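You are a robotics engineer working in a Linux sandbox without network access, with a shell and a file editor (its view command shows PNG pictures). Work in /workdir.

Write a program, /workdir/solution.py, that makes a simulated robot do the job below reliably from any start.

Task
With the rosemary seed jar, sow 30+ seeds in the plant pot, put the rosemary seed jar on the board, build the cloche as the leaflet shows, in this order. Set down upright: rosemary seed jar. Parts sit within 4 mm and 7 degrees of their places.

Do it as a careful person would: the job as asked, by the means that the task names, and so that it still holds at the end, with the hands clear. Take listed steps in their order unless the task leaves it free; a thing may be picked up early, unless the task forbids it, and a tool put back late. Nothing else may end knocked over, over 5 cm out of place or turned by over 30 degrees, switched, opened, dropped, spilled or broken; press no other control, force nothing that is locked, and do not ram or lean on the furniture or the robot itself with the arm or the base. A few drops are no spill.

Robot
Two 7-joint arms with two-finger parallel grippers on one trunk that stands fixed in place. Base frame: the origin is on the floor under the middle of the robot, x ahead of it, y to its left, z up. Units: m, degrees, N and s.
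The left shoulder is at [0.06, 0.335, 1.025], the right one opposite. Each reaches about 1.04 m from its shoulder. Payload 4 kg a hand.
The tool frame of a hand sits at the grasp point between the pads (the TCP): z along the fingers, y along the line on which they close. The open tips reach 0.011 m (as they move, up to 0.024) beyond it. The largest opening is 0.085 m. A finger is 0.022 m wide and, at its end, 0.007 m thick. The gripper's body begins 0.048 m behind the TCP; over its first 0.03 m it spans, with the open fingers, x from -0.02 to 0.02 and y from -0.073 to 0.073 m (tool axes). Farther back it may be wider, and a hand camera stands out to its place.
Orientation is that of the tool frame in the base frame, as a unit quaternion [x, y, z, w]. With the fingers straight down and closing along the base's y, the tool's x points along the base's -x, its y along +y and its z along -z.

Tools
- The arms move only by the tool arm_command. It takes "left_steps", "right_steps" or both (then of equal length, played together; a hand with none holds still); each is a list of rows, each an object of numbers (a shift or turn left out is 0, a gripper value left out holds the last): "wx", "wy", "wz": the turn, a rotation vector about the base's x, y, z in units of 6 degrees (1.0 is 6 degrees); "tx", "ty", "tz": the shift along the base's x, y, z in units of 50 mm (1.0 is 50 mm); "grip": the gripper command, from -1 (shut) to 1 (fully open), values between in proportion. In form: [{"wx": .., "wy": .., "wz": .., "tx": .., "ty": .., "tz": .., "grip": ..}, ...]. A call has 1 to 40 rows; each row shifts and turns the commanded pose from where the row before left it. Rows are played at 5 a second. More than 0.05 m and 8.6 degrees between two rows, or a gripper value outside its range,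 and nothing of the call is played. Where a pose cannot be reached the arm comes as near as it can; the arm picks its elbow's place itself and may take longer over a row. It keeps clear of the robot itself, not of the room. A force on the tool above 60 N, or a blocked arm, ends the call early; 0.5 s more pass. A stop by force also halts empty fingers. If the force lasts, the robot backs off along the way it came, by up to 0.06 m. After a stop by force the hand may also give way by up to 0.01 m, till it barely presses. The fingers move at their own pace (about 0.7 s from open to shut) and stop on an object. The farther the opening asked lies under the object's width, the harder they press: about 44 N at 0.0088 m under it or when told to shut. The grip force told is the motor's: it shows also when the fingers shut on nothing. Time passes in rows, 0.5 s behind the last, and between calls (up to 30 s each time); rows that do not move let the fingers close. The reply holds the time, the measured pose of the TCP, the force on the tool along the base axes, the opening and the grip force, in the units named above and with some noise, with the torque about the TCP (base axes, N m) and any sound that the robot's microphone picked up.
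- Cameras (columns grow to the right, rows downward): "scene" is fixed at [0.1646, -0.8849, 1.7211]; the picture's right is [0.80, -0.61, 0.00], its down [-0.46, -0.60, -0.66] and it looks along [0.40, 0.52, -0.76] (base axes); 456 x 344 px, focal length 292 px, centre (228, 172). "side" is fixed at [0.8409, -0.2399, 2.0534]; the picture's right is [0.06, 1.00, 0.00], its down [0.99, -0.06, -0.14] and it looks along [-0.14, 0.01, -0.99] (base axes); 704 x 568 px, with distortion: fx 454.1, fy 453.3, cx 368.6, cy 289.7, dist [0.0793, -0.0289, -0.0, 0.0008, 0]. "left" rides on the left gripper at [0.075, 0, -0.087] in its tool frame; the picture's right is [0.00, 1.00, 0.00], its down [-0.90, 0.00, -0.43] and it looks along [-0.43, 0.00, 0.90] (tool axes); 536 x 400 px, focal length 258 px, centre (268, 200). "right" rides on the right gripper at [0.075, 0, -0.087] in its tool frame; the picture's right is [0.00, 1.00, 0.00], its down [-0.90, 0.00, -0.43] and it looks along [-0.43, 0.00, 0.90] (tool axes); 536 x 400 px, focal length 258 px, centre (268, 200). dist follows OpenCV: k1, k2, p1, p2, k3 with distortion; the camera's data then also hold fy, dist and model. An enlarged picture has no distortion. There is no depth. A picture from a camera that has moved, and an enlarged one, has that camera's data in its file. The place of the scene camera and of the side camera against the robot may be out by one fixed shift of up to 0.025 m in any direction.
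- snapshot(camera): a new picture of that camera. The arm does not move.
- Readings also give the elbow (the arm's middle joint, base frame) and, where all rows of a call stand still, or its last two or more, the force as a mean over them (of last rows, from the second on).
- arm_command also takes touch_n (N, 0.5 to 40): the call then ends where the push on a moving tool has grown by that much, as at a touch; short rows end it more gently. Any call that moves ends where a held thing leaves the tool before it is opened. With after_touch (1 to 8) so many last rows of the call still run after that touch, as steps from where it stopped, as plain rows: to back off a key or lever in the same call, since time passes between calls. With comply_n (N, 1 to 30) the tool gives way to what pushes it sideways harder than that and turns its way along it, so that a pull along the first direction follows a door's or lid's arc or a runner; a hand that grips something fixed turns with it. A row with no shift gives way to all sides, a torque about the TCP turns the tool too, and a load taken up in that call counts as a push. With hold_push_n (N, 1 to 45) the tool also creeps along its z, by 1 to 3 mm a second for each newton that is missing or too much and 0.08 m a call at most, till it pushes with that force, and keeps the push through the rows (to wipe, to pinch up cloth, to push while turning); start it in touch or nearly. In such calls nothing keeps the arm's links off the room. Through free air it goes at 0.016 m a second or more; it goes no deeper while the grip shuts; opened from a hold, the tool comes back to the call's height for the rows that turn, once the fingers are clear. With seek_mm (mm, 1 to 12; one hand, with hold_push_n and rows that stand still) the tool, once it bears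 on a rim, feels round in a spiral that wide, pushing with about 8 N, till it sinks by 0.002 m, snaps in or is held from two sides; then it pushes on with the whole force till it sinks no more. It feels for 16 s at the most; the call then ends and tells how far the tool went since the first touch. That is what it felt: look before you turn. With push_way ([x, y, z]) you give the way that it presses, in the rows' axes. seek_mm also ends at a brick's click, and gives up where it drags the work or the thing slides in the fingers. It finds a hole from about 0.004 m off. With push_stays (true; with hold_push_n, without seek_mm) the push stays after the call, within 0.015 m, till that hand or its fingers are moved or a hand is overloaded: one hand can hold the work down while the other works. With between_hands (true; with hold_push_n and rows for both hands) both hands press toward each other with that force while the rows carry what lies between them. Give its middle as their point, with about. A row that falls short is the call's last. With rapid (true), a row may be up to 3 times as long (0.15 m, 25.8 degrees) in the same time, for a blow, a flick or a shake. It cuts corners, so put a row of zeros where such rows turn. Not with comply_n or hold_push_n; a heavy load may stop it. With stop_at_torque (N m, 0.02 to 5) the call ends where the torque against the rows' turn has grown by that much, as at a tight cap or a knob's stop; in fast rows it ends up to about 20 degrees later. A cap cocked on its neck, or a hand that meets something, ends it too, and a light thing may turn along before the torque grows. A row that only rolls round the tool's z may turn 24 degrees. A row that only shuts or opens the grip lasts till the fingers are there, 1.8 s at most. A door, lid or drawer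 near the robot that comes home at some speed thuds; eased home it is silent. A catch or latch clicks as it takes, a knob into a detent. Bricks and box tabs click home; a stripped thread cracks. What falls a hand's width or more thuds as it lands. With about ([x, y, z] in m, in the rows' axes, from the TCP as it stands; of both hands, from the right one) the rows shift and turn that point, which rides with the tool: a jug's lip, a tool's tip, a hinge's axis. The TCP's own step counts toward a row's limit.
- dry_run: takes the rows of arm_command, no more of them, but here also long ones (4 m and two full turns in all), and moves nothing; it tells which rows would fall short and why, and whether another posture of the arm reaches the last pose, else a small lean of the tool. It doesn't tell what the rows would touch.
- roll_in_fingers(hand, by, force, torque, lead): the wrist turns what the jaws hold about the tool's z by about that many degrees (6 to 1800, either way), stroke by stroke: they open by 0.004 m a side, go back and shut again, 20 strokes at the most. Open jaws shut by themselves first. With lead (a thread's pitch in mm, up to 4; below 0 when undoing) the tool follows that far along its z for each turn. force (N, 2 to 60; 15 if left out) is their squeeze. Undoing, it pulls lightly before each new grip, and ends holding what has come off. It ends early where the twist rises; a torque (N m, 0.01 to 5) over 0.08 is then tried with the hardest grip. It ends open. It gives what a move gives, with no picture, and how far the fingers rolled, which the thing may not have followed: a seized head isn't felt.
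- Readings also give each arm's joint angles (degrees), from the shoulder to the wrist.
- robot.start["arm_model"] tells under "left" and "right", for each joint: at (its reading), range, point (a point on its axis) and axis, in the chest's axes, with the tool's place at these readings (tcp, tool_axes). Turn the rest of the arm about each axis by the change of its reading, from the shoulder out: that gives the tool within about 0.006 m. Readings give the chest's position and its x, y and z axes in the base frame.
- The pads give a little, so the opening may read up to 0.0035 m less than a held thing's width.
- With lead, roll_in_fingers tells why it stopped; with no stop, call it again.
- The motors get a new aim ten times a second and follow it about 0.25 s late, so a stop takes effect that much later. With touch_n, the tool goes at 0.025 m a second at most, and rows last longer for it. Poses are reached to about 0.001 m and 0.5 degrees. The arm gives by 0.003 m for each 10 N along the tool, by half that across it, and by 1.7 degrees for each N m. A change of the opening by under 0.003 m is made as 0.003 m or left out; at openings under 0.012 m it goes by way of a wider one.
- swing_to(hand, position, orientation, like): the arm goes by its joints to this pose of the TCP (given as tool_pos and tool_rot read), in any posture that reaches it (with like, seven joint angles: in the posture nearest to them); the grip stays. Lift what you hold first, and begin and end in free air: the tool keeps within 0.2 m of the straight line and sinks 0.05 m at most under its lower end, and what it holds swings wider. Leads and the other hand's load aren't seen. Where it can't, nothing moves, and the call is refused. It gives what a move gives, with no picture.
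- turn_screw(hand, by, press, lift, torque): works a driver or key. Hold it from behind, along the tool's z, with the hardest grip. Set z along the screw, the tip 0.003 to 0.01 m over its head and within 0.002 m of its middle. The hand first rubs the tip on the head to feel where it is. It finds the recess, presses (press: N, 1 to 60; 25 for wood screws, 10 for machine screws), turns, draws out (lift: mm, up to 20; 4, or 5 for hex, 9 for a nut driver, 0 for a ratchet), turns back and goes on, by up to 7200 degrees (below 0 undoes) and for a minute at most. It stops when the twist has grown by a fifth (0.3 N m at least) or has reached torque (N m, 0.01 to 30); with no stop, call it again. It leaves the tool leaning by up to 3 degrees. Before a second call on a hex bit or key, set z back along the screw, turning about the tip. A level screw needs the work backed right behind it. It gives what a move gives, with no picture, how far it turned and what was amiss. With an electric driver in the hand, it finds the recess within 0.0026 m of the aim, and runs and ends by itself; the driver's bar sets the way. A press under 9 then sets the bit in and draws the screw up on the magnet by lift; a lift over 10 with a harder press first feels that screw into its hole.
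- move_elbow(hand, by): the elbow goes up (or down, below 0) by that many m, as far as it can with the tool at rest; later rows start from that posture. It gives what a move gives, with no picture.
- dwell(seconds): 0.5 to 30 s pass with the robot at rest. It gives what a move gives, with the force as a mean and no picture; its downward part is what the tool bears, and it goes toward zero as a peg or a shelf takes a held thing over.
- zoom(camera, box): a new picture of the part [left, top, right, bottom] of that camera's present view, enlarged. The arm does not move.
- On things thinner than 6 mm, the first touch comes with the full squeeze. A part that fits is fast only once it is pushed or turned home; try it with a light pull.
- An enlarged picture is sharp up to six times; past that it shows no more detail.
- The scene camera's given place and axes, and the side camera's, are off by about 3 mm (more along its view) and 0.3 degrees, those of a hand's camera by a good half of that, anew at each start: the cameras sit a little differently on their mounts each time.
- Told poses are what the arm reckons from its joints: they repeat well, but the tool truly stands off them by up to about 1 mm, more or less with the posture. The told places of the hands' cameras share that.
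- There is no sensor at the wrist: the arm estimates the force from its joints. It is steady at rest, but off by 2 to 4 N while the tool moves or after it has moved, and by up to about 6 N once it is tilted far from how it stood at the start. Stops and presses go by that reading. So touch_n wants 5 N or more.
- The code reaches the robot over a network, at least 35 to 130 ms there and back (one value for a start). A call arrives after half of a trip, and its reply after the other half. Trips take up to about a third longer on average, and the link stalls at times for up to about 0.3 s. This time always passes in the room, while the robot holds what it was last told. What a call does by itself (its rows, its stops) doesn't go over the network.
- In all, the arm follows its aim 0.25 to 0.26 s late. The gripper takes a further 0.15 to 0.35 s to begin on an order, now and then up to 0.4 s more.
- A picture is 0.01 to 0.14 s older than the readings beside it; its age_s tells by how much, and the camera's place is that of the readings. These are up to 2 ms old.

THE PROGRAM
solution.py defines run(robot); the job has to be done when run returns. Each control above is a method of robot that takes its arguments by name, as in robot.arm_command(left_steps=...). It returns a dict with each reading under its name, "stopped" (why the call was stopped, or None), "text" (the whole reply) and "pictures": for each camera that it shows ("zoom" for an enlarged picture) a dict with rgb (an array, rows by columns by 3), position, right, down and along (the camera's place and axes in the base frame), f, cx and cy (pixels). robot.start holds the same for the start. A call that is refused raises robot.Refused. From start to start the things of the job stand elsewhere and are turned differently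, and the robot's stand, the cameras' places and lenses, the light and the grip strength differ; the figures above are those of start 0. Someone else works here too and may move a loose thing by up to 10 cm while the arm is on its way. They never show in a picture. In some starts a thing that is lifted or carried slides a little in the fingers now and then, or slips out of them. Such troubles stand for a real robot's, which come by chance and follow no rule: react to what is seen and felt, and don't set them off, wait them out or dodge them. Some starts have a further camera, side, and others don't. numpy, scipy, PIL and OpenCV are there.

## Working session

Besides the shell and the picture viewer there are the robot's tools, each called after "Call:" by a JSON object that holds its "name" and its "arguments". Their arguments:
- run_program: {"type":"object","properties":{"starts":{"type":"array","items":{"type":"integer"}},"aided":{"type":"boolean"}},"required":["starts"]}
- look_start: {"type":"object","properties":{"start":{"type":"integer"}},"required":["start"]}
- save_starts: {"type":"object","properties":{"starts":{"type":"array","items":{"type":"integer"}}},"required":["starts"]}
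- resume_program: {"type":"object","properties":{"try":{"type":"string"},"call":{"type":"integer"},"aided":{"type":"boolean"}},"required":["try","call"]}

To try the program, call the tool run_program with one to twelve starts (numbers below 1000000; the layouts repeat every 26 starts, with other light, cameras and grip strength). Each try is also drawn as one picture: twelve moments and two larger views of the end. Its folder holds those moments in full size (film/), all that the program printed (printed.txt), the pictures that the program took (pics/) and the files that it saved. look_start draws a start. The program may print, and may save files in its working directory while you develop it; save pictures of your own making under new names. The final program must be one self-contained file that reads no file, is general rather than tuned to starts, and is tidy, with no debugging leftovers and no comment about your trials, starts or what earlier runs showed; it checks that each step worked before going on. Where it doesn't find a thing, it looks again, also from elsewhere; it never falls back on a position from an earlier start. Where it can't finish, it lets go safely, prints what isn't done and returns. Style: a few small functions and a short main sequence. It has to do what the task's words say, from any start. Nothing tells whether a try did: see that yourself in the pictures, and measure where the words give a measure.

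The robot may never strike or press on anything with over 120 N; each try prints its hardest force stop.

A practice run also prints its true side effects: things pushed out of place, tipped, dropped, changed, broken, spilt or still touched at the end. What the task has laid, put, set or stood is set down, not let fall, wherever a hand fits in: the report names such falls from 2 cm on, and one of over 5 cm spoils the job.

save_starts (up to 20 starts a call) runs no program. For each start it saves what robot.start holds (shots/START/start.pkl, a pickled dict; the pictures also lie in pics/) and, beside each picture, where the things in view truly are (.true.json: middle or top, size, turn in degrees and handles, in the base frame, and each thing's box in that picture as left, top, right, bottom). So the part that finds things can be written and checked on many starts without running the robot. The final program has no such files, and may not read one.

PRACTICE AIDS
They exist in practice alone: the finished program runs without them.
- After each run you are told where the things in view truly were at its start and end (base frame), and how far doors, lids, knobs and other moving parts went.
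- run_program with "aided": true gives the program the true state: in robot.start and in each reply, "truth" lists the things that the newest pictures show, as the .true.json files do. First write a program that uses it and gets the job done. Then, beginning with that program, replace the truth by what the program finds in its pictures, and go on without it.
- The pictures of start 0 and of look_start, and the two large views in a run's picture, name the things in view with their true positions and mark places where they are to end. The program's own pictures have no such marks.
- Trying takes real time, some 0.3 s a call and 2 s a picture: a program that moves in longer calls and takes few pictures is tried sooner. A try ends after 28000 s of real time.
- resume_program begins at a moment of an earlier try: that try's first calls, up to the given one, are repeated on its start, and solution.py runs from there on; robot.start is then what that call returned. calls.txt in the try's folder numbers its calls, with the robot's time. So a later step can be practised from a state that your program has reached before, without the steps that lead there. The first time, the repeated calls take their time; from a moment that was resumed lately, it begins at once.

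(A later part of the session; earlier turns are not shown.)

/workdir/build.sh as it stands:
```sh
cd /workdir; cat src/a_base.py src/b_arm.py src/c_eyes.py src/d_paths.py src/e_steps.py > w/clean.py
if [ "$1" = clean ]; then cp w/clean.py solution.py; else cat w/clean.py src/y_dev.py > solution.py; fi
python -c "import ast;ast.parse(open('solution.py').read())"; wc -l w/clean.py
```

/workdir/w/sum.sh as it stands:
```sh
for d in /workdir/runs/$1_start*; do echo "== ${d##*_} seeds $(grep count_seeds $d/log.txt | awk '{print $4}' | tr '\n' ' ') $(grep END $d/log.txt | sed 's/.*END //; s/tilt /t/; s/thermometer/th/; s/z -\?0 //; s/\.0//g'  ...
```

Call:
{"name": "run_program", "arguments": {"starts": [111,114,105,108], "aided": true}}

```text
start 111: the program ran to its end; ended at 434 s after 251 calls; force stops 0; side effects: none; picture: runs/055_start111/film.png
truly, at the start (base frame, m): rosemary seed jar middle [0.605, 0.307, 0.843], turned -77.0 degrees; plant pot middle [0.84, -0.025, 0.846], turned 120.0 degrees; board top [0.559, -0.049, 0.808], turned -89.0 degrees; cloche dish middle [0.559, -0.049, 0.826], turned -89.0 degrees; plant stake middle [0.51, 0.183, 0.869], turned -89.0 degrees; stem thermometer middle [0.603, 0.189, 0.869], turned -89.0 degrees; clear dome middle [0.563, -0.244, 0.901], turned -89.0 degrees; vent plug middle [0.607, 0.102, 0.82], turned -89.0 degrees; cloche board middle [0.559, -0.049, 0.804], turned -89.0 degrees; stake holder middle [0.555, 0.186, 0.823], turned -89.0 degrees; label drawer middle [0.621, -0.05, 0.689], slid to 0.0 (shut 0.0, open 0.3); plant label middle [0.745, -0.35, 0.804], turned -80.0 degrees
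truly, at the end (base frame, m): rosemary seed jar middle [0.605, 0.308, 0.843], turned -66.0 degrees; plant pot middle [0.84, -0.025, 0.846], turned 120.0 degrees; board top [0.559, -0.049, 0.808], turned -89.0 degrees; cloche dish middle [0.559, -0.049, 0.826], turned -89.0 degrees; plant stake middle [0.51, 0.183, 0.869], turned -89.0 degrees; stem thermometer middle [0.603, 0.189, 0.869], turned -89.0 degrees; clear dome middle [0.563, -0.244, 0.901], turned -89.0 degrees; vent plug middle [0.607, 0.102, 0.82], turned -89.0 degrees
truly, parts that move: label drawer slides from 0 (shut) to 300 (open) mm: 0 at the start, 0 to 0 on the way, 0 at the end; seed drawer slides from 0 (shut) to 300 (open) mm: 0 at the start, 0 to 0 on the way, 0 at the end; kitchen scale tare button slides from 0 (shut) to 2 (open) mm: -0 at the start, -0 to -0 on the way, -0 at the end

start 114: the program ran to its end; ended at 394 s after 251 calls; force stops 0; side effects: none; picture: runs/055_start114/film.png
truly, at the start (base frame, m): rosemary seed jar middle [0.641, 0.372, 0.843], turned -77.0 degrees; plant pot middle [0.875, -0.016, 0.846], turned -42.0 degrees; board top [0.633, -0.036, 0.808], turned -90.0 degrees; cloche dish middle [0.633, -0.036, 0.826], turned -90.0 degrees; plant stake middle [0.587, 0.197, 0.869], turned -90.0 degrees; stem thermometer middle [0.68, 0.202, 0.869], turned -90.0 degrees; clear dome middle [0.633, -0.231, 0.901], turned -90.0 degrees; vent plug middle [0.683, 0.114, 0.82], turned -90.0 degrees; cloche board middle [0.633, -0.036, 0.804], turned -90.0 degrees; stake holder middle [0.632, 0.199, 0.823], turned -90.0 degrees
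truly, at the end (base frame, m): rosemary seed jar middle [0.641, 0.371, 0.843], turned 159.0 degrees; plant pot middle [0.875, -0.016, 0.846], turned -42.0 degrees; board top [0.633, -0.036, 0.808], turned -90.0 degrees; cloche dish middle [0.633, -0.036, 0.826], turned -90.0 degrees; plant stake middle [0.587, 0.197, 0.869], turned -90.0 degrees; stem thermometer middle [0.68, 0.202, 0.869], turned -90.0 degrees; clear dome middle [0.633, -0.231, 0.901], turned -90.0 degrees; vent plug middle [0.683, 0.114, 0.82], turned -90.0 degrees
truly, parts that move: seed drawer slides from 0 (shut) to 300 (open) mm: 0 at the start, 0 to 0 on the way, 0 at the end; label drawer slides from 0 (shut) to 300 (open) mm: 0 at the start, 0 to 0 on the way, 0 at the end; kitchen scale tare button slides from 0 (shut) to 2 (open) mm: -0 at the start, -0 to -0 on the way, -0 at the end

start 105: the program ran to its end; ended at 386 s after 236 calls; force stops 0; side effects: none; picture: runs/055_start105/film.png
truly, at the start (base frame, m): rosemary seed jar middle [0.695, 0.283, 0.843], turned -87.0 degrees; plant pot middle [0.911, 0.024, 0.846], turned 121.0 degrees; board top [0.668, -0.043, 0.808], turned -90.0 degrees; cloche dish middle [0.668, -0.043, 0.826], turned -90.0 degrees; plant stake middle [0.621, 0.19, 0.869], turned -90.0 degrees; stem thermometer middle [0.714, 0.195, 0.869], turned -89.0 degrees; clear dome middle [0.67, -0.237, 0.901], turned -90.0 degrees; vent plug middle [0.717, 0.108, 0.82], turned -90.0 degrees; stake holder middle [0.666, 0.192, 0.823], turned -90.0 degrees
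truly, at the end (base frame, m): rosemary seed jar middle [0.696, 0.283, 0.843], turned -115.0 degrees; plant pot middle [0.911, 0.024, 0.846], turned 121.0 degrees; board top [0.668, -0.043, 0.808], turned -90.0 degrees; cloche dish middle [0.668, -0.043, 0.826], turned -90.0 degrees; plant stake middle [0.621, 0.19, 0.869], turned -90.0 degrees; stem thermometer middle [0.714, 0.196, 0.869], turned -89.0 degrees; clear dome middle [0.67, -0.238, 0.901], turned -90.0 degrees; vent plug middle [0.717, 0.108, 0.82], turned -90.0 degrees
truly, parts that move: seed drawer slides from 0 (shut) to 300 (open) mm: 0 at the start, 0 to 0 on the way, 0 at the end

start 108: the program ran to its end; ended at 424 s after 239 calls; force stops 0; side effects: none; picture: runs/055_start108/film.png
truly, at the start (base frame, m): rosemary seed jar middle [0.681, 0.268, 0.843], turned -84.0 degrees; plant pot middle [0.86, -0.174, 0.846], turned -76.0 degrees; board top [0.617, -0.075, 0.808], turned -90.0 degrees; cloche dish middle [0.617, -0.075, 0.826], turned -90.0 degrees; plant stake middle [0.571, 0.157, 0.869], turned -90.0 degrees; stem thermometer middle [0.664, 0.163, 0.869], turned -90.0 degrees; clear dome middle [0.618, -0.27, 0.901], turned -90.0 degrees; vent plug middle [0.666, 0.075, 0.82], turned -90.0 degrees; stake holder middle [0.616, 0.16, 0.823], turned -90.0 degrees; cloche board middle [0.617, -0.075, 0.804], turned -90.0 degrees
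truly, at the end (base frame, m): rosemary seed jar middle [0.683, 0.27, 0.843], turned -5.0 degrees; plant pot middle [0.86, -0.174, 0.846], turned -76.0 degrees; board top [0.617, -0.075, 0.808], turned -90.0 degrees; cloche dish middle [0.617, -0.075, 0.826], turned -90.0 degrees; plant stake middle [0.571, 0.157, 0.869], turned -90.0 degrees; stem thermometer middle [0.664, 0.163, 0.869], turned -90.0 degrees; clear dome middle [0.618, -0.27, 0.901], turned -90.0 degrees; vent plug middle [0.666, 0.075, 0.82], turned -90.0 degrees
truly, parts that move: seed drawer slides from 0 (shut) to 300 (open) mm: 0 at the start, 0 to 0 on the way, 0 at the end; kitchen scale tare button slides from 0 (shut) to 2 (open) mm: -0 at the start, -0 to -0 on the way, -0 at the end
```

```bash
cd /workdir; sh build.sh; rm -rf w/src_056; cp -r src w/src_056
```

```text
1242 w/clean.py
```

Call:
{"name": "run_program", "arguments": {"starts": [115,116,117,118,119,120,121,122,123,124,125,126], "aided": true}}

```text
start 115: the program ran to its end; ended at 500 s after 253 calls; force stops 0; side effects: none; picture: runs/056_start115/film.png
truly, at the start (base frame, m): rosemary seed jar middle [0.578, 0.326, 0.843], turned -79.0 degrees; plant pot middle [0.856, 0.03, 0.846], turned -174.0 degrees; board top [0.575, -0.032, 0.808], turned -89.0 degrees; cloche dish middle [0.575, -0.032, 0.826], turned -89.0 degrees; plant stake middle [0.527, 0.2, 0.869], turned -89.0 degrees; stem thermometer middle [0.62, 0.206, 0.869], turned -89.0 degrees; clear dome middle [0.577, -0.227, 0.901], turned -89.0 degrees; vent plug middle [0.623, 0.118, 0.82], turned -89.0 degrees; stake holder middle [0.572, 0.203, 0.823], turned -89.0 degrees; cloche board middle [0.575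, -0.032, 0.804], turned -89.0 degrees; wooden dibber middle [0.735, 0.251, 0.813], turned 82.0 degrees
truly, at the end (base frame, m): rosemary seed jar middle [0.513, 0.103, 0.851], turned -109.0 degrees; plant pot middle [0.575, -0.033, 0.878], turned -173.0 degrees; board top [0.575, -0.032, 0.808], turned -89.0 degrees; cloche dish middle [0.575, -0.032, 0.826], turned -89.0 degrees; plant stake middle [0.574, 0.026, 0.872], turned -90.0 degrees; stem thermometer middle [0.576, -0.094, 0.872], turned -135.0 degrees; clear dome middle [0.574, -0.032, 0.908], turned -63.0 degrees; vent plug middle [0.575, -0.033, 1.001], turned -90.0 degrees; cloche board middle [0.575, -0.032, 0.804], turned -89.0 degrees; stake holder middle [0.573, 0.203, 0.823], turned -89.0 degrees; cloche leaflet middle [0.564, -0.665, 0.933], turned -88.0 degrees
truly, parts that move: seed drawer slides from 0 (shut) to 300 (open) mm: 0 at the start, 0 to 0 on the way, 0 at the end; label drawer slides from 0 (shut) to 300 (open) mm: 0 at the start, 0 to 0 on the way, 0 at the end; kitchen scale tare button slides from 0 (shut) to 2 (open) mm: -0 at the start, -0 to -0 on the way, -0 at the end; mister nozzle turns from 0 (shut) to 90 (open) degrees: 90 at the start, 90 to 90 on the way, 90 at the end; mister trigger turns from 0 (shut) to 20 (open) degrees: -0 at the start, -0 to -0 on the way, -0 at the end
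Done: the seeds are sown, the jar is on the board and the cloche is built.

start 116: the program ran to its end; ended at 586 s after 305 calls; force stops 0; side effects: none; picture: runs/056_start116/film.png
truly, at the start (base frame, m): rosemary seed jar middle [0.584, 0.381, 0.843], turned -92.0 degrees; plant pot middle [0.786, -0.075, 0.846], turned -175.0 degrees; board top [0.563, 0.021, 0.808], turned 89.0 degrees; cloche dish middle [0.563, 0.021, 0.826], turned 89.0 degrees; plant stake middle [0.602, -0.217, 0.869], turned 89.0 degrees; stem thermometer middle [0.514, -0.216, 0.869], turned 88.0 degrees; clear dome middle [0.568, 0.216, 0.901], turned 89.0 degrees; vent plug middle [0.509, -0.127, 0.82], turned 89.0 degrees; stake holder middle [0.557, -0.214, 0.823], turned 89.0 degrees; cloche board middle [0.563, 0.021, 0.804], turned 89.0 degrees; wooden dibber middle [0.735, 0.301, 0.813], turned 82.0 degrees; label drawer middle [0.621, 0.0, 0.689], slid to 0.0 (shut 0.0, open 0.3); plant label middle [0.745, -0.3, 0.804], turned -80.0 degrees
truly, at the end (base frame, m): rosemary seed jar middle [0.579, -0.129, 0.851], turned -81.0 degrees; plant pot middle [0.564, 0.023, 0.878], turned -162.0 degrees; board top [0.563, 0.021, 0.808], turned 89.0 degrees; cloche dish middle [0.564, 0.021, 0.826], turned 89.0 degrees; plant stake middle [0.562, -0.036, 0.872], turned 89.0 degrees; stem thermometer middle [0.567, 0.082, 0.872], turned 128.0 degrees; clear dome middle [0.563, 0.021, 0.908], turned 77.0 degrees; vent plug middle [0.564, 0.021, 1.001], turned 88.0 degrees; cloche board middle [0.563, 0.021, 0.804], turned 89.0 degrees; stake holder middle [0.557, -0.214, 0.823], turned 89.0 degrees
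truly, parts that move: label drawer slides from 0 (shut) to 300 (open) mm: 0 at the start, 0 to 0 on the way, 0 at the end; seed drawer slides from 0 (shut) to 300 (open) mm: 0 at the start, 0 to 0 on the way, 0 at the end; kitchen scale tare button slides from 0 (shut) to 2 (open) mm: -0 at the start, -0 to -0 on the way, -0 at the end; mister nozzle turns from 0 (shut) to 90 (open) degrees: 90 at the start, 90 to 90 on the way, 90 at the end; mister trigger turns from 0 (shut) to 20 (open) degrees: -0 at the start, -0 to -0 on the way, -0 at the end; cloth drawer slides from 0 (shut) to 300 (open) mm: 0 at the start, 0 to 0 on the way, 0 at the end
Setback: the jar has slipped.
Setback: the plug is not where it was.
Done: the seeds are sown, the jar is on the board and the cloche is built.

start 117: the program ran to its end; ended at 684 s after 368 calls; force stops 0; side effects: rosemary jar was dropped, not set down; rosemary seed jar was let fall 12 cm into its place; picture: runs/056_start117/film.png
truly, at the start (base frame, m): rosemary seed jar middle [0.669, 0.433, 0.843], turned -89.0 degrees; plant pot middle [0.948, 0.147, 0.846], turned 90.0 degrees; board top [0.67, 0.033, 0.808], turned -88.0 degrees; cloche dish middle [0.67, 0.033, 0.826], turned -88.0 degrees; plant stake middle [0.618, 0.265, 0.869], turned -88.0 degrees; stem thermometer middle [0.711, 0.272, 0.869], turned -88.0 degrees; clear dome middle [0.676, -0.162, 0.901], turned -88.0 degrees; vent plug middle [0.716, 0.185, 0.82], turned -88.0 degrees; stake holder middle [0.663, 0.268, 0.823], turned -88.0 degrees; wooden dibber middle [0.835, 0.351, 0.813], turned 82.0 degrees; cloche board middle [0.67, 0.033, 0.804], turned -88.0 degrees
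truly, at the end (base frame, m): rosemary seed jar middle [0.604, 0.18, 0.851], turned -3.0 degrees; plant pot middle [0.671, 0.033, 0.878], turned 101.0 degrees; board top [0.67, 0.033, 0.808], turned -88.0 degrees; cloche dish middle [0.67, 0.033, 0.826], turned -88.0 degrees; plant stake middle [0.669, 0.091, 0.872], turned -88.0 degrees; stem thermometer middle [0.672, -0.028, 0.872], turned -101.0 degrees; clear dome middle [0.671, 0.034, 0.908], turned -76.0 degrees; vent plug middle [0.672, 0.034, 1.001], turned -114.0 degrees; cloche board middle [0.67, 0.033, 0.804], turned -88.0 degrees; stake holder middle [0.663, 0.268, 0.823], turned -88.0 degrees
truly, parts that move: seed drawer slides from 0 (shut) to 300 (open) mm: 0 at the start, 0 to 0 on the way, 0 at the end; label drawer slides from 0 (shut) to 300 (open) mm: 0 at the start, 0 to 0 on the way, 0 at the end; mister nozzle turns from 0 (shut) to 90 (open) degrees: 90 at the start, 90 to 90 on the way, 90 at the end; mister trigger turns from 0 (shut) to 20 (open) degrees: -0 at the start, -0 to -0 on the way, -0 at the end
Setback: the jar has slipped.
Setback: the plug is not where it was.
Done: the seeds are sown, the jar is on the board and the cloche is built.

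start 118: the program ran to its end; ended at 486 s after 254 calls; force stops 0; side effects: none; picture: runs/056_start118/film.png
truly, at the start (base frame, m): rosemary seed jar middle [0.701, 0.389, 0.843], turned -82.0 degrees; plant pot middle [0.978, 0.019, 0.846], turned -180.0 degrees; board top [0.673, 0.038, 0.808], turned -92.0 degrees; cloche dish middle [0.673, 0.038, 0.826], turned -92.0 degrees; plant stake middle [0.638, 0.273, 0.869], turned -92.0 degrees; stem thermometer middle [0.73, 0.274, 0.869], turned -92.0 degrees; clear dome middle [0.665, -0.157, 0.901], turned -92.0 degrees; vent plug middle [0.729, 0.186, 0.82], turned -92.0 degrees; stake holder middle [0.683, 0.273, 0.823], turned -92.0 degrees; cloche board middle [0.673, 0.038, 0.804], turned -92.0 degrees
truly, at the end (base frame, m): rosemary seed jar middle [0.617, 0.188, 0.851], turned 20.0 degrees; plant pot middle [0.672, 0.039, 0.878], turned -168.0 degrees; board top [0.673, 0.038, 0.808], turned -92.0 degrees; cloche dish middle [0.673, 0.038, 0.826], turned -92.0 degrees; plant stake middle [0.676, 0.096, 0.872], turned -92.0 degrees; stem thermometer middle [0.67, -0.023, 0.872], turned -110.0 degrees; clear dome middle [0.675, 0.037, 0.908], turned -84.0 degrees; vent plug middle [0.675, 0.037, 1.001], turned -80.0 degrees; cloche board middle [0.673, 0.038, 0.804], turned -92.0 degrees; stake holder middle [0.682, 0.273, 0.823], turned -92.0 degrees
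truly, parts that move: seed drawer slides from 0 (shut) to 300 (open) mm: 0 at the start, 0 to 0 on the way, 0 at the end; kitchen scale tare button slides from 0 (shut) to 2 (open) mm: -0 at the start, -0 to -0 on the way, -0 at the end; mister nozzle turns from 0 (shut) to 90 (open) degrees: 90 at the start, 90 to 90 on the way, 90 at the end; mister trigger turns from 0 (shut) to 20 (open) degrees: -0 at the start, -0 to -0 on the way, -0 at the end; label drawer slides from 0 (shut) to 300 (open) mm: 0 at the start, 0 to 0 on the way, 0 at the end
Done: the seeds are sown, the jar is on the board and the cloche is built.

start 119: the program ran to its end; ended at 500 s after 263 calls; force stops 0; side effects: none; picture: runs/056_start119/film.png
truly, at the start (base frame, m): rosemary seed jar middle [0.597, 0.304, 0.843], turned -80.0 degrees; plant pot middle [0.814, -0.128, 0.846], turned 147.0 degrees; board top [0.566, -0.055, 0.808], turned -90.0 degrees; cloche dish middle [0.566, -0.055, 0.826], turned -90.0 degrees; plant stake middle [0.521, 0.178, 0.869], turned -90.0 degrees; stem thermometer middle [0.614, 0.183, 0.869], turned -90.0 degrees; clear dome middle [0.566, -0.25, 0.901], turned -90.0 degrees; vent plug middle [0.616, 0.095, 0.82], turned -90.0 degrees; stake holder middle [0.566, 0.18, 0.823], turned -90.0 degrees; cloche board middle [0.566, -0.055, 0.804], turned -90.0 degrees
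truly, at the end (base frame, m): rosemary seed jar middle [0.504, 0.079, 0.851], turned -103.0 degrees; plant pot middle [0.566, -0.056, 0.878], turned 170.0 degrees; board top [0.566, -0.055, 0.808], turned -90.0 degrees; cloche dish middle [0.566, -0.055, 0.826], turned -90.0 degrees; plant stake middle [0.566, 0.004, 0.872], turned -90.0 degrees; stem thermometer middle [0.566, -0.117, 0.872], turned -135.0 degrees; clear dome middle [0.567, -0.055, 0.908], turned -66.0 degrees; vent plug middle [0.568, -0.056, 1.001], turned -102.0 degrees; cloche board middle [0.566, -0.055, 0.804], turned -90.0 degrees; stake holder middle [0.566, 0.181, 0.823], turned -90.0 degrees
truly, parts that move: seed drawer slides from 0 (shut) to 300 (open) mm: 0 at the start, 0 to 0 on the way, 0 at the end; label drawer slides from 0 (shut) to 300 (open) mm: 0 at the start, 0 to 0 on the way, 0 at the end; mister nozzle turns from 0 (shut) to 90 (open) degrees: 90 at the start, 90 to 90 on the way, 90 at the end; mister trigger turns from 0 (shut) to 20 (open) degrees: -0 at the start, -0 to -0 on the way, -0 at the end
Done: the seeds are sown, the jar is on the board and the cloche is built.

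start 120: the program ran to its end; ended at 585 s after 287 calls; force stops 0; side effects: none; picture: runs/056_start120/film.png
truly, at the start (base frame, m): rosemary seed jar middle [0.615, 0.3, 0.843], turned -86.0 degrees; plant pot middle [0.874, -0.203, 0.846], turned -116.0 degrees; board top [0.614, -0.087, 0.808], turned -94.0 degrees; cloche dish middle [0.614, -0.087, 0.826], turned -94.0 degrees; plant stake middle [0.583, 0.148, 0.869], turned -94.0 degrees; stem thermometer middle [0.676, 0.147, 0.869], turned -93.0 degrees; clear dome middle [0.602, -0.282, 0.901], turned -94.0 degrees; vent plug middle [0.673, 0.06, 0.82], turned -94.0 degrees; cloche board middle [0.614, -0.087, 0.804], turned -94.0 degrees; stake holder middle [0.628, 0.148, 0.823], turned -94.0 degrees
truly, at the end (base frame, m): rosemary seed jar middle [0.56, 0.053, 0.851], turned -119.0 degrees; plant pot middle [0.613, -0.085, 0.878], turned -92.0 degrees; board top [0.614, -0.087, 0.808], turned -94.0 degrees; cloche dish middle [0.614, -0.087, 0.826], turned -94.0 degrees; plant stake middle [0.617, -0.029, 0.872], turned -94.0 degrees; stem thermometer middle [0.61, -0.149, 0.872], turned -138.0 degrees; clear dome middle [0.614, -0.087, 0.908], turned -50.0 degrees; vent plug middle [0.615, -0.088, 1.001], turned -81.0 degrees; cloche board middle [0.614, -0.087, 0.804], turned -94.0 degrees; stake holder middle [0.628, 0.147, 0.823], turned -93.0 degrees
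truly, parts that move: seed drawer slides from 0 (shut) to 300 (open) mm: 0 at the start, 0 to 0 on the way, 0 at the end; label drawer slides from 0 (shut) to 300 (open) mm: 0 at the start, 0 to 0 on the way, 0 at the end; mister nozzle turns from 0 (shut) to 90 (open) degrees: 90 at the start, 90 to 90 on the way, 90 at the end; mister trigger turns from 0 (shut) to 20 (open) degrees: -0 at the start, -0 to -0 on the way, -0 at the end
Setback: the dome has slipped.
Done: the seeds are sown, the jar is on the board and the cloche is built.

start 121: the program ran to its end; ended at 520 s after 260 calls; force stops 0; side effects: none; picture: runs/056_start121/film.png
truly, at the start (base frame, m): rosemary seed jar middle [0.626, 0.253, 0.843], turned -86.0 degrees; plant pot middle [0.791, -0.174, 0.846], turned 148.0 degrees; board top [0.562, -0.096, 0.808], turned -91.0 degrees; cloche dish middle [0.562, -0.096, 0.826], turned -91.0 degrees; plant stake middle [0.522, 0.137, 0.869], turned -91.0 degrees; stem thermometer middle [0.615, 0.14, 0.869], turned -91.0 degrees; clear dome middle [0.557, -0.291, 0.901], turned -91.0 degrees; vent plug middle [0.615, 0.052, 0.82], turned -91.0 degrees; cloche board middle [0.562, -0.096, 0.804], turned -91.0 degrees
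truly, at the end (base frame, m): rosemary seed jar middle [0.507, 0.04, 0.851], turned -76.0 degrees; plant pot middle [0.562, -0.096, 0.878], turned 174.0 degrees; board top [0.562, -0.096, 0.808], turned -91.0 degrees; cloche dish middle [0.562, -0.097, 0.826], turned -91.0 degrees; plant stake middle [0.563, -0.039, 0.872], turned -91.0 degrees; stem thermometer middle [0.561, -0.158, 0.872], turned -112.0 degrees; clear dome middle [0.561, -0.097, 0.908], turned -67.0 degrees; vent plug middle [0.561, -0.098, 1.001], turned -92.0 degrees; cloche board middle [0.562, -0.096, 0.804], turned -91.0 degrees; stake holder middle [0.567, 0.139, 0.823], turned -91.0 degrees
truly, parts that move: seed drawer slides from 0 (shut) to 300 (open) mm: 0 at the start, 0 to 0 on the way, 0 at the end; label drawer slides from 0 (shut) to 300 (open) mm: 0 at the start, 0 to 0 on the way, 0 at the end; mister nozzle turns from 0 (shut) to 90 (open) degrees: 90 at the start, 90 to 90 on the way, 90 at the end; mister trigger turns from 0 (shut) to 20 (open) degrees: -0 at the start, -0 to -0 on the way, -0 at the end
Done: the seeds are sown, the jar is on the board and the cloche is built.

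start 122: the program ran to its end; ended at 506 s after 257 calls; force stops 0; side effects: none; picture: runs/056_start122/film.png
truly, at the start (base frame, m): rosemary seed jar middle [0.706, 0.379, 0.843], turned -95.0 degrees; plant pot middle [0.898, 0.094, 0.846], turned 78.0 degrees; board top [0.66, 0.016, 0.808], turned -90.0 degrees; cloche dish middle [0.66, 0.016, 0.826], turned -90.0 degrees; plant stake middle [0.615, 0.249, 0.869], turned -90.0 degrees; stem thermometer middle [0.708, 0.254, 0.869], turned -90.0 degrees; clear dome middle [0.66, -0.179, 0.901], turned -90.0 degrees; vent plug middle [0.71, 0.166, 0.82], turned -90.0 degrees; stake holder middle [0.66, 0.251, 0.823], turned -90.0 degrees
truly, at the end (base frame, m): rosemary seed jar middle [0.598, 0.167, 0.851], turned 1.0 degrees; plant pot middle [0.661, 0.015, 0.878], turned 88.0 degrees; board top [0.66, 0.016, 0.808], turned -90.0 degrees; cloche dish middle [0.661, 0.016, 0.826], turned -90.0 degrees; plant stake middle [0.661, 0.075, 0.872], turned -90.0 degrees; stem thermometer middle [0.663, -0.044, 0.872], turned -106.0 degrees; clear dome middle [0.662, 0.016, 0.908], turned -102.0 degrees; vent plug middle [0.663, 0.016, 1.001], turned -78.0 degrees; cloche board middle [0.66, 0.016, 0.804], turned -90.0 degrees; stake holder middle [0.66, 0.251, 0.823], turned -90.0 degrees
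truly, parts that move: seed drawer slides from 0 (shut) to 300 (open) mm: 0 at the start, 0 to 0 on the way, 0 at the end; label drawer slides from 0 (shut) to 300 (open) mm: 0 at the start, 0 to 0 on the way, 0 at the end; mister nozzle turns from 0 (shut) to 90 (open) degrees: 90 at the start, 90 to 90 on the way, 90 at the end; mister trigger turns from 0 (shut) to 20 (open) degrees: -0 at the start, -0 to -0 on the way, -0 at the end
Done: the seeds are sown, the jar is on the board and the cloche is built.

start 123: the program ran to its end; ended at 626 s after 293 calls; force stops 0; side effects: none; picture: runs/056_start123/film.png
truly, at the start (base frame, m): rosemary seed jar middle [0.648, 0.411, 0.843], turned -83.0 degrees; plant pot middle [0.89, -0.118, 0.846], turned 83.0 degrees; board top [0.623, 0.007, 0.808], turned -91.0 degrees; cloche dish middle [0.623, 0.007, 0.826], turned -91.0 degrees; plant stake middle [0.584, 0.241, 0.869], turned -91.0 degrees; stem thermometer middle [0.677, 0.243, 0.869], turned -91.0 degrees; clear dome middle [0.618, -0.188, 0.901], turned -91.0 degrees; vent plug middle [0.677, 0.156, 0.82], turned -91.0 degrees; cloche board middle [0.623, 0.007, 0.804], turned -91.0 degrees; stake holder middle [0.629, 0.242, 0.823], turned -91.0 degrees
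truly, at the end (base frame, m): rosemary seed jar middle [0.567, 0.143, 0.851], turned -117.0 degrees; plant pot middle [0.622, 0.007, 0.878], turned 99.0 degrees; board top [0.623, 0.007, 0.808], turned -91.0 degrees; cloche dish middle [0.623, 0.007, 0.826], turned -91.0 degrees; plant stake middle [0.625, 0.065, 0.872], turned -91.0 degrees; stem thermometer middle [0.619, -0.051, 0.872], turned -77.0 degrees; clear dome middle [0.622, 0.008, 0.908], turned -79.0 degrees; vent plug middle [0.623, 0.008, 1.001], turned -105.0 degrees; cloche board middle [0.623, 0.007, 0.804], turned -91.0 degrees; stake holder middle [0.63, 0.244, 0.823], turned -90.0 degrees
truly, parts that move: seed drawer slides from 0 (shut) to 300 (open) mm: 0 at the start, 0 to 0 on the way, 0 at the end; label drawer slides from 0 (shut) to 300 (open) mm: 0 at the start, 0 to 0 on the way, 0 at the end; kitchen scale tare button slides from 0 (shut) to 2 (open) mm: -0 at the start, -0 to -0 on the way, -0 at the end; mister nozzle turns from 0 (shut) to 90 (open) degrees: 90 at the start, 90 to 90 on the way, 90 at the end; mister trigger turns from 0 (shut) to 20 (open) degrees: -0 at the start, -0 to -0 on the way, -0 at the end
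Setback: the dome has slipped.
Done: the seeds are sown, the jar is on the board and the cloche is built.

start 124: the program ran to its end; ended at 585 s after 299 calls; force stops 0; side effects: none; picture: runs/056_start124/film.png
truly, at the start (base frame, m): rosemary seed jar middle [0.666, 0.415, 0.843], turned -79.0 degrees; plant pot middle [0.909, 0.007, 0.846], turned 99.0 degrees; board top [0.665, 0.063, 0.808], turned -86.0 degrees; cloche dish middle [0.665, 0.063, 0.826], turned -86.0 degrees; plant stake middle [0.605, 0.292, 0.869], turned -86.0 degrees; stem thermometer middle [0.697, 0.303, 0.869], turned -86.0 degrees; clear dome middle [0.678, -0.132, 0.901], turned -86.0 degrees; vent plug middle [0.705, 0.216, 0.82], turned -86.0 degrees; stake holder middle [0.65, 0.297, 0.823], turned -86.0 degrees; wooden dibber middle [0.835, 0.351, 0.813], turned 82.0 degrees; cloche board middle [0.665, 0.063, 0.804], turned -86.0 degrees
truly, at the end (base frame, m): rosemary seed jar middle [0.613, 0.211, 0.851], turned 13.0 degrees; plant pot middle [0.666, 0.063, 0.878], turned 132.0 degrees; board top [0.665, 0.063, 0.808], turned -86.0 degrees; cloche dish middle [0.666, 0.063, 0.826], turned -86.0 degrees; plant stake middle [0.662, 0.123, 0.872], turned -86.0 degrees; stem thermometer middle [0.671, 0.002, 0.872], turned -104.0 degrees; clear dome middle [0.667, 0.064, 0.908], turned -51.0 degrees; vent plug middle [0.667, 0.063, 1.001], turned -62.0 degrees; cloche board middle [0.665, 0.063, 0.804], turned -86.0 degrees; stake holder middle [0.65, 0.297, 0.823], turned -86.0 degrees
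truly, parts that move: seed drawer slides from 0 (shut) to 300 (open) mm: 0 at the start, 0 to 0 on the way, 0 at the end; kitchen scale tare button slides from 0 (shut) to 2 (open) mm: -0 at the start, -0 to -0 on the way, -0 at the end; mister nozzle turns from 0 (shut) to 90 (open) degrees: 90 at the start, 90 to 90 on the way, 90 at the end; label drawer slides from 0 (shut) to 300 (open) mm: 0 at the start, 0 to 0 on the way, 0 at the end; mister trigger turns from 0 (shut) to 20 (open) degrees: -0 at the start, -0 to -0 on the way, -0 at the end
Setback: the stake has slipped.
Setback: the plug is not where it was.
Done: the seeds are sown, the jar is on the board and the cloche is built.

start 125: the program ran to its end; ended at 484 s after 262 calls; force stops 0; side effects: none; picture: runs/056_start125/film.png
truly, at the start (base frame, m): rosemary seed jar middle [0.651, 0.405, 0.843], turned -90.0 degrees; plant pot middle [0.882, -0.076, 0.846], turned -137.0 degrees; board top [0.617, 0.039, 0.808], turned 87.0 degrees; cloche dish middle [0.617, 0.039, 0.826], turned 87.0 degrees; plant stake middle [0.65, -0.2, 0.869], turned 87.0 degrees; stem thermometer middle [0.563, -0.196, 0.869], turned 87.0 degrees; clear dome middle [0.626, 0.234, 0.901], turned 87.0 degrees; vent plug middle [0.56, -0.108, 0.82], turned 87.0 degrees; cloche leaflet middle [0.632, -0.477, 0.933], turned -92.0 degrees; cloth drawer middle [0.671, -0.48, 0.689], slid to 0.0 (shut 0.0, open 0.3); pot saucer middle [0.825, -0.61, 0.812], turned -90.0 degrees
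truly, at the end (base frame, m): rosemary seed jar middle [0.63, -0.111, 0.851], turned -65.0 degrees; plant pot middle [0.615, 0.037, 0.878], turned -139.0 degrees; board top [0.617, 0.039, 0.808], turned 87.0 degrees; cloche dish middle [0.617, 0.039, 0.826], turned 87.0 degrees; plant stake middle [0.614, -0.019, 0.872], turned 87.0 degrees; stem thermometer middle [0.622, 0.097, 0.872], turned 95.0 degrees; clear dome middle [0.617, 0.04, 0.908], turned 63.0 degrees; vent plug middle [0.618, 0.04, 1.001], turned 88.0 degrees; cloche board middle [0.617, 0.039, 0.804], turned 87.0 degrees; stake holder middle [0.606, -0.195, 0.823], turned 88.0 degrees
truly, parts that move: cloth drawer slides from 0 (shut) to 300 (open) mm: 0 at the start, 0 to 0 on the way, 0 at the end; seed drawer slides from 0 (shut) to 300 (open) mm: 0 at the start, 0 to 0 on the way, 0 at the end; kitchen scale tare button slides from 0 (shut) to 2 (open) mm: -0 at the start, -0 to -0 on the way, -0 at the end; label drawer slides from 0 (shut) to 300 (open) mm: 0 at the start, 0 to 0 on the way, 0 at the end; mister nozzle turns from 0 (shut) to 90 (open) degrees: 90 at the start, 90 to 90 on the way, 90 at the end; mister trigger turns from 0 (shut) to 20 (open) degrees: -0 at the start, -0 to -0 on the way, -0 at the end
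Done: the seeds are sown, the jar is on the board and the cloche is built.

start 126: the program ran to its end; ended at 494 s after 265 calls; force stops 0; side effects: none; picture: runs/056_start126/film.png
truly, at the start (base frame, m): rosemary seed jar middle [0.585, 0.297, 0.843], turned -85.0 degrees; plant pot middle [0.781, -0.086, 0.846], turned -79.0 degrees; board top [0.56, -0.089, 0.808], turned -88.0 degrees; cloche dish middle [0.56, -0.089, 0.826], turned -88.0 degrees; plant stake middle [0.506, 0.142, 0.869], turned -88.0 degrees; stem thermometer middle [0.599, 0.151, 0.869], turned -88.0 degrees; clear dome middle [0.567, -0.283, 0.901], turned -88.0 degrees; vent plug middle [0.604, 0.063, 0.82], turned -88.0 degrees; stake holder middle [0.551, 0.146, 0.823], turned -88.0 degrees; cloche board middle [0.56, -0.089, 0.804], turned -88.0 degrees; wooden dibber middle [0.735, 0.251, 0.813], turned 82.0 degrees
truly, at the end (base frame, m): rosemary seed jar middle [0.494, 0.032, 0.851], turned -127.0 degrees; plant pot middle [0.561, -0.089, 0.878], turned -83.0 degrees; board top [0.56, -0.089, 0.808], turned -88.0 degrees; cloche dish middle [0.56, -0.089, 0.826], turned -88.0 degrees; plant stake middle [0.558, -0.029, 0.872], turned -87.0 degrees; stem thermometer middle [0.56, -0.15, 0.872], turned -133.0 degrees; clear dome middle [0.559, -0.088, 0.908], turned -52.0 degrees; vent plug middle [0.56, -0.088, 1.001], turned -88.0 degrees; cloche board middle [0.56, -0.089, 0.804], turned -88.0 degrees; stake holder middle [0.551, 0.146, 0.823], turned -88.0 degrees; cloche leaflet middle [0.55, -0.612, 0.933], turned -91.0 degrees
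truly, parts that move: seed drawer slides from 0 (shut) to 300 (open) mm: 0 at the start, 0 to 0 on the way, 0 at the end; label drawer slides from 0 (shut) to 300 (open) mm: 0 at the start, 0 to 0 on the way, 0 at the end; mister nozzle turns from 0 (shut) to 90 (open) degrees: 90 at the start, 90 to 90 on the way, 90 at the end; mister trigger turns from 0 (shut) to 20 (open) degrees: -0 at the start, -0 to -0 on the way, -0 at the end
Done: the seeds are sown, the jar is on the board and the cloche is built.
```

```bash
cd /workdir; sh w/sum.sh 056; grep -vE "^ *[0-9]+ c[0-9]+ +NOT.*(afar|dish|thermo)" runs/056_start117/log.txt | sed -n '14,75p' | cut -c1-190
```

```text
== start115 seeds 186  pot [0 -1] t0;stake [0 -0.5] t0;th [-0 -3.5] z -1 t5;dome [-1 0] t0;plug [0 -1] t0;
== start116 seeds 168  pot [0 2] t0;stake [-1 1.5] t2;th [2 2.5] z -1 t4;dome [-1 0] t0;plug [0 0] t0;
== start117 seeds 135  pot [1 0] t0;stake [1 -0.5] t0;th [-0 -2.5] z -1 t4;dome [1 1] t0;plug [2 1] t0;
== start118 seeds 220  pot [-1 1] t0;stake [1 -0.5] t0;th [-1 -2.5] t3;dome [2 -1] t0;plug [2 -1] t0;
== start119 seeds 168  pot [0 -1] t0;stake [0 0.5] t0;th [-0 -3.5] z -1 t5;dome [1 0] t0;plug [2 -1] t0;
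== start120 seeds 96  pot [-1 2] t0;stake [-1.1 -0.4] t0;th [0.1 -3.6] z -1 t5;dome [0 0] t0;plug [1 -1] t0;
== start121 seeds 131  pot [0 1] t0;stake [-0 -0.5] t2;th [0 -2.5] z -1 t3;dome [-1 0] t0;plug [-1 -1] t0;
== start122 seeds 225  pot [0 -1] t0;stake [0 0.5] t1;th [2 -1.5] t3;dome [1 0] t0;plug [2 0] t0;
== start123 seeds 154  pot [-1 0] t0;stake [1 -0.5] t0;th [-3 0.5] z -1 t3;dome [-1 1] t0;plug [0 1] t0;
== start124 seeds 178  pot [0 0] t0;stake [0.1 1.6] t2;th [0.9 -2.6] z -1 t3;dome [1 1] t0;plug [1 0] t0;
== start125 seeds 183  pot [-2 -2] t0;stake [0.1 0.4] t0;th [1.9 -0.4] z -1 t4;dome [0 1] t0;plug [1 1] t0;
== start126 seeds 174  pot [1 0] t0;stake [0 1.5] t1;th [-2 -2.5] z -1 t5;dome [-1 1] t0;plug [0 1] t0;
   48 c23   see 013_jar 0.70 0.95 d [-0.0 0.1 0.1] err [0.1 -1.2 -0.3] 
   50 c25   see 014_jar 0.67 0.96 d [-0.0 0.3 0.3] err [0.1 -1.0 -0.1] 
   51 c27   see 015_jar 0.63 0.92 d [-0.3 0.4 0.2] err [-0.2 -0.5 0.1] 
   57 c32   see 016_held-jar 0.60 0.98 d [-1.4 0.6 -10.0] err [0.1 0.7 1.9] tilt 1.1/1 w 38.5 f 19.0
   74 c36   see 017_held-jar 0.59 0.69 d [2.8 -0.3 -4.1] err [-0.2 -0.9 2.8] tilt 4.5/5 w 38.1 f 18.6
   83 c42   see 018_pot 0.87 0.74 d [0.5 1.2 1.5] err [-0.3 -0.5 1.5] 
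  109 c59   see 019_held-jar 0.59 0.78 d [1.1 0.0 -1.2] err [-0.4 -1.1 4.2] tilt 5.8/6 w 38.1 f 18.6
  119 c63   see 020_held-jar 0.61 0.76 d [-1.6 1.0 0.2] err [-0.7 -0.4 2.1] tilt 1.4/1 w 38.1 f 18.7
  119 c63 bring_over ('y24 l64', ['l5', 'l1'])
  123 c64 stop: stopped in row 19 (left hand): the held thing left the tool; F [0.8, 1.9, 0.0] w 0.0319 ['heard: thud']
  124 c65 PRINT Setback: the jar has slipped.
  135 c69 begin ('left', 'y0 l36', ['l0', 'r0'])
  135 c74   see 022_pot 0.84 1.00 d [1.2 -1.2 0.0] err [-2.8 -2.2 1.5] 
  148 c79 begin ('left', 'y0 l36', ['l2', 'r2'])
  154 c88 begin ('left', 'y0 l36', ['l0', 'r1'])
  159 c97 begin ('left', 'y0 l36', ['l0', 'rinf'])
  177 c107 begin ('right', 'y0 l36', ['linf', 'r0', 'l1'])
  177 c112   see 043_jar-from-afar 0.61 0.81 d [1.1 0.8 0.0] err [1.1 5.8 -7.9] 
  201 c114 begin ('left', 'y24 l70', ['l1', 'r20', 'r0'])
  202 c116   see 044_jar 0.42 0.91 d [1.8 -5.8 0.0] err [2.9 -0.0 -7.9] 
  206 c118   see 045_jar 0.47 0.53 d [0.9 2.0 5.0] err [3.8 2.0 -2.9] 
  208 c120   see 046_jar 0.54 0.63 d [-1.6 -1.0 1.5] err [2.2 1.0 -1.4] 
  210 c122   see 047_jar 0.69 0.77 d [-1.3 -0.9 1.4] err [0.9 0.1 0.1] 
  211 c124   see 048_jar 0.66 0.69 d [-0.3 -0.2 0.5] err [0.6 -0.2 0.6] 
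  217 c129   see 049_held-jar 0.64 0.79 d [0.1 -0.8 0.1] err [0.9 -0.5 0.8] tilt 0.3/0 w 39.2 f 19.7
  232 c133   see 050_held-jar 0.65 0.65 d [0.1 -0.2 -0.1] err [0.2 -0.2 1.2] tilt 0.3/1 w 39.2 f 20.1
  241 c139   see 051_pot 0.89 0.77 d [2.4 2.2 0.0] err [-0.5 0.0 1.5] 
  268 c156   see 052_held-jar 0.66 0.69 d [-0.4 -0.1 -0.0] err [-0.3 -0.6 1.2] tilt 0.1/0 w 38.7 f 18.3
  276 c159   see 053_held-jar 0.59 0.85 d [-0.7 -0.4 0.3] err [-0.1 -0.4 0.8] tilt 0.5/1 w 38.7 f 18.4
  276 c159 bring_over ('y37 l70', ['l0', 'l0'])
  287 c164   see 054_held-jar 0.64 0.69 d [0.8 0.3 -0.1] err [0.1 0.2 1.3] tilt 0.5/1 w 38.7 f 18.5
  293 c169 stop: stopped in row 9 (left hand): the force on the tool changed  F [3.3, 1.7, -0.8] w 0.0387 []
  293 c169 lower (True, 'foot 0.8086 aim 0.8030', [3.3, 1.7, -0.8])
  293 c170   see 055_held-jar 0.63 0.75 d [0.4 0.1 -0.2] err [0.9 -0.3 0.4] tilt 0.2/1 w 38.7 f 18.4
  298 c173   see 056_jar 0.68 0.59 d [-0.3 0.8 -0.2] err [0.6 0.7 -0.2] 
  298 c173 sits ('jar', True)
  312 c175 begin ('left', 'y0 l36', ['l2', 'r2'])
  312 c176   see 057_pot 0.85 1.00 d [-1.5 -1.7 0.0] err [-1.9 -1.6 1.5] 
  312 c177 count_seeds 135
  316 c178 begin ('left', 'y0 l36', ['l0', 'r0'])
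  319 c180   see 058_dish 0.70 0.67 d [0.4 0.9 0.0] err [0.3 -0.7 0.0] 
  327 c182 begin ('left', 'y12 l70', ['l0', 'r7'])
  328 c184   see 059_pot 0.75 1.00 d [1.8 0.5 0.0] err [-0.1 -1.1 1.5] 
  332 c186   see 060_pot 0.81 1.00 d [-0.3 0.4 -0.7] err [-0.4 -0.8 0.8] 
  334 c188   see 061_pot 0.82 1.00 d [0.0 -0.0 -0.2] err [-0.4 -0.8 0.6] 
  336 c190   see 062_pot 0.83 1.00 d [0.5 0.4 0.2] err [0.1 -0.5 0.9] 
  338 c192   see 063_pot 0.72 1.00 d [0.2 -0.2 0.1] err [0.3 -0.7 0.9] 
  344 c197   see 064_held-pot 0.74 1.00 d [1.5 -0.8 0.4] err [0.3 -0.6 1.7] tilt 0.2/0 w 78.1 f 4.3
  368 c203   see 065_held-pot 0.75 1.00 d [-0.1 -0.2 -0.1] err [0.7 -0.1 2.0] tilt 0.3/0 w 78.1 f 4.9
  368 c203 bring_over ('y24 l71', ['l0'])
  372 c209   see 067_held-pot 0.72 1.00 d [-0.2 0.1 0.1] err [-0.2 -0.6 1.3] tilt 0.1/0 w 78.1 f 4.4
  381 c214 stop: stopped in row 17 (left hand): the force on the tool changed F [3.1, 1.8, -0.9] w 0.0777 []
  381 c214 lower (True, 'foot 0.8344 aim 0.8300', [3.1, 1.8, -0.9])
  381 c215   see 068_held-pot 0.74 1.00 d [-0.4 -0.7 2.2] err [-0.9 -0.9 1.6] tilt 0.7/0 w 77.7 f 4.3
  386 c219   see 069_pot 0.79 1.00 d [0.6 0.2 0.9] err [-0.0 -0.5 0.9] 
  386 c219 sits ('pot', True)
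  403 c221 begin ('left', 'y2 l20', ['l1', 'rinf'])
  407 c224   see 070_holder-from-near 0.61 d [1.1 2.2 -0.5] err [1.0 0.1 -0.5] dyaw -0.3 
  409 c226   see 071_holder-from-near 0.62 d [0.3 0.3 -0.2] err [1.3 0.4 -0.8] dyaw -0.3 
  411 c228   see 072_holder-from-near 0.58 d [-0.1 -0.0 0.3] err [1.2 0.4 -0.5] dyaw -0.3 
  412 c230   see 073_holder-from-near 0.57 d [-0.2 -0.4 0.0] err [1.0 -0.1 -0.5] dyaw -0.3 
  419 c235   see 074_held-stake 0.86 1.00 d [0.2 -0.9 0.0] err [0.2 0.2 0.4] dyaw -0.2 tilt 0.9/0 w 3.3 f 29.0
```

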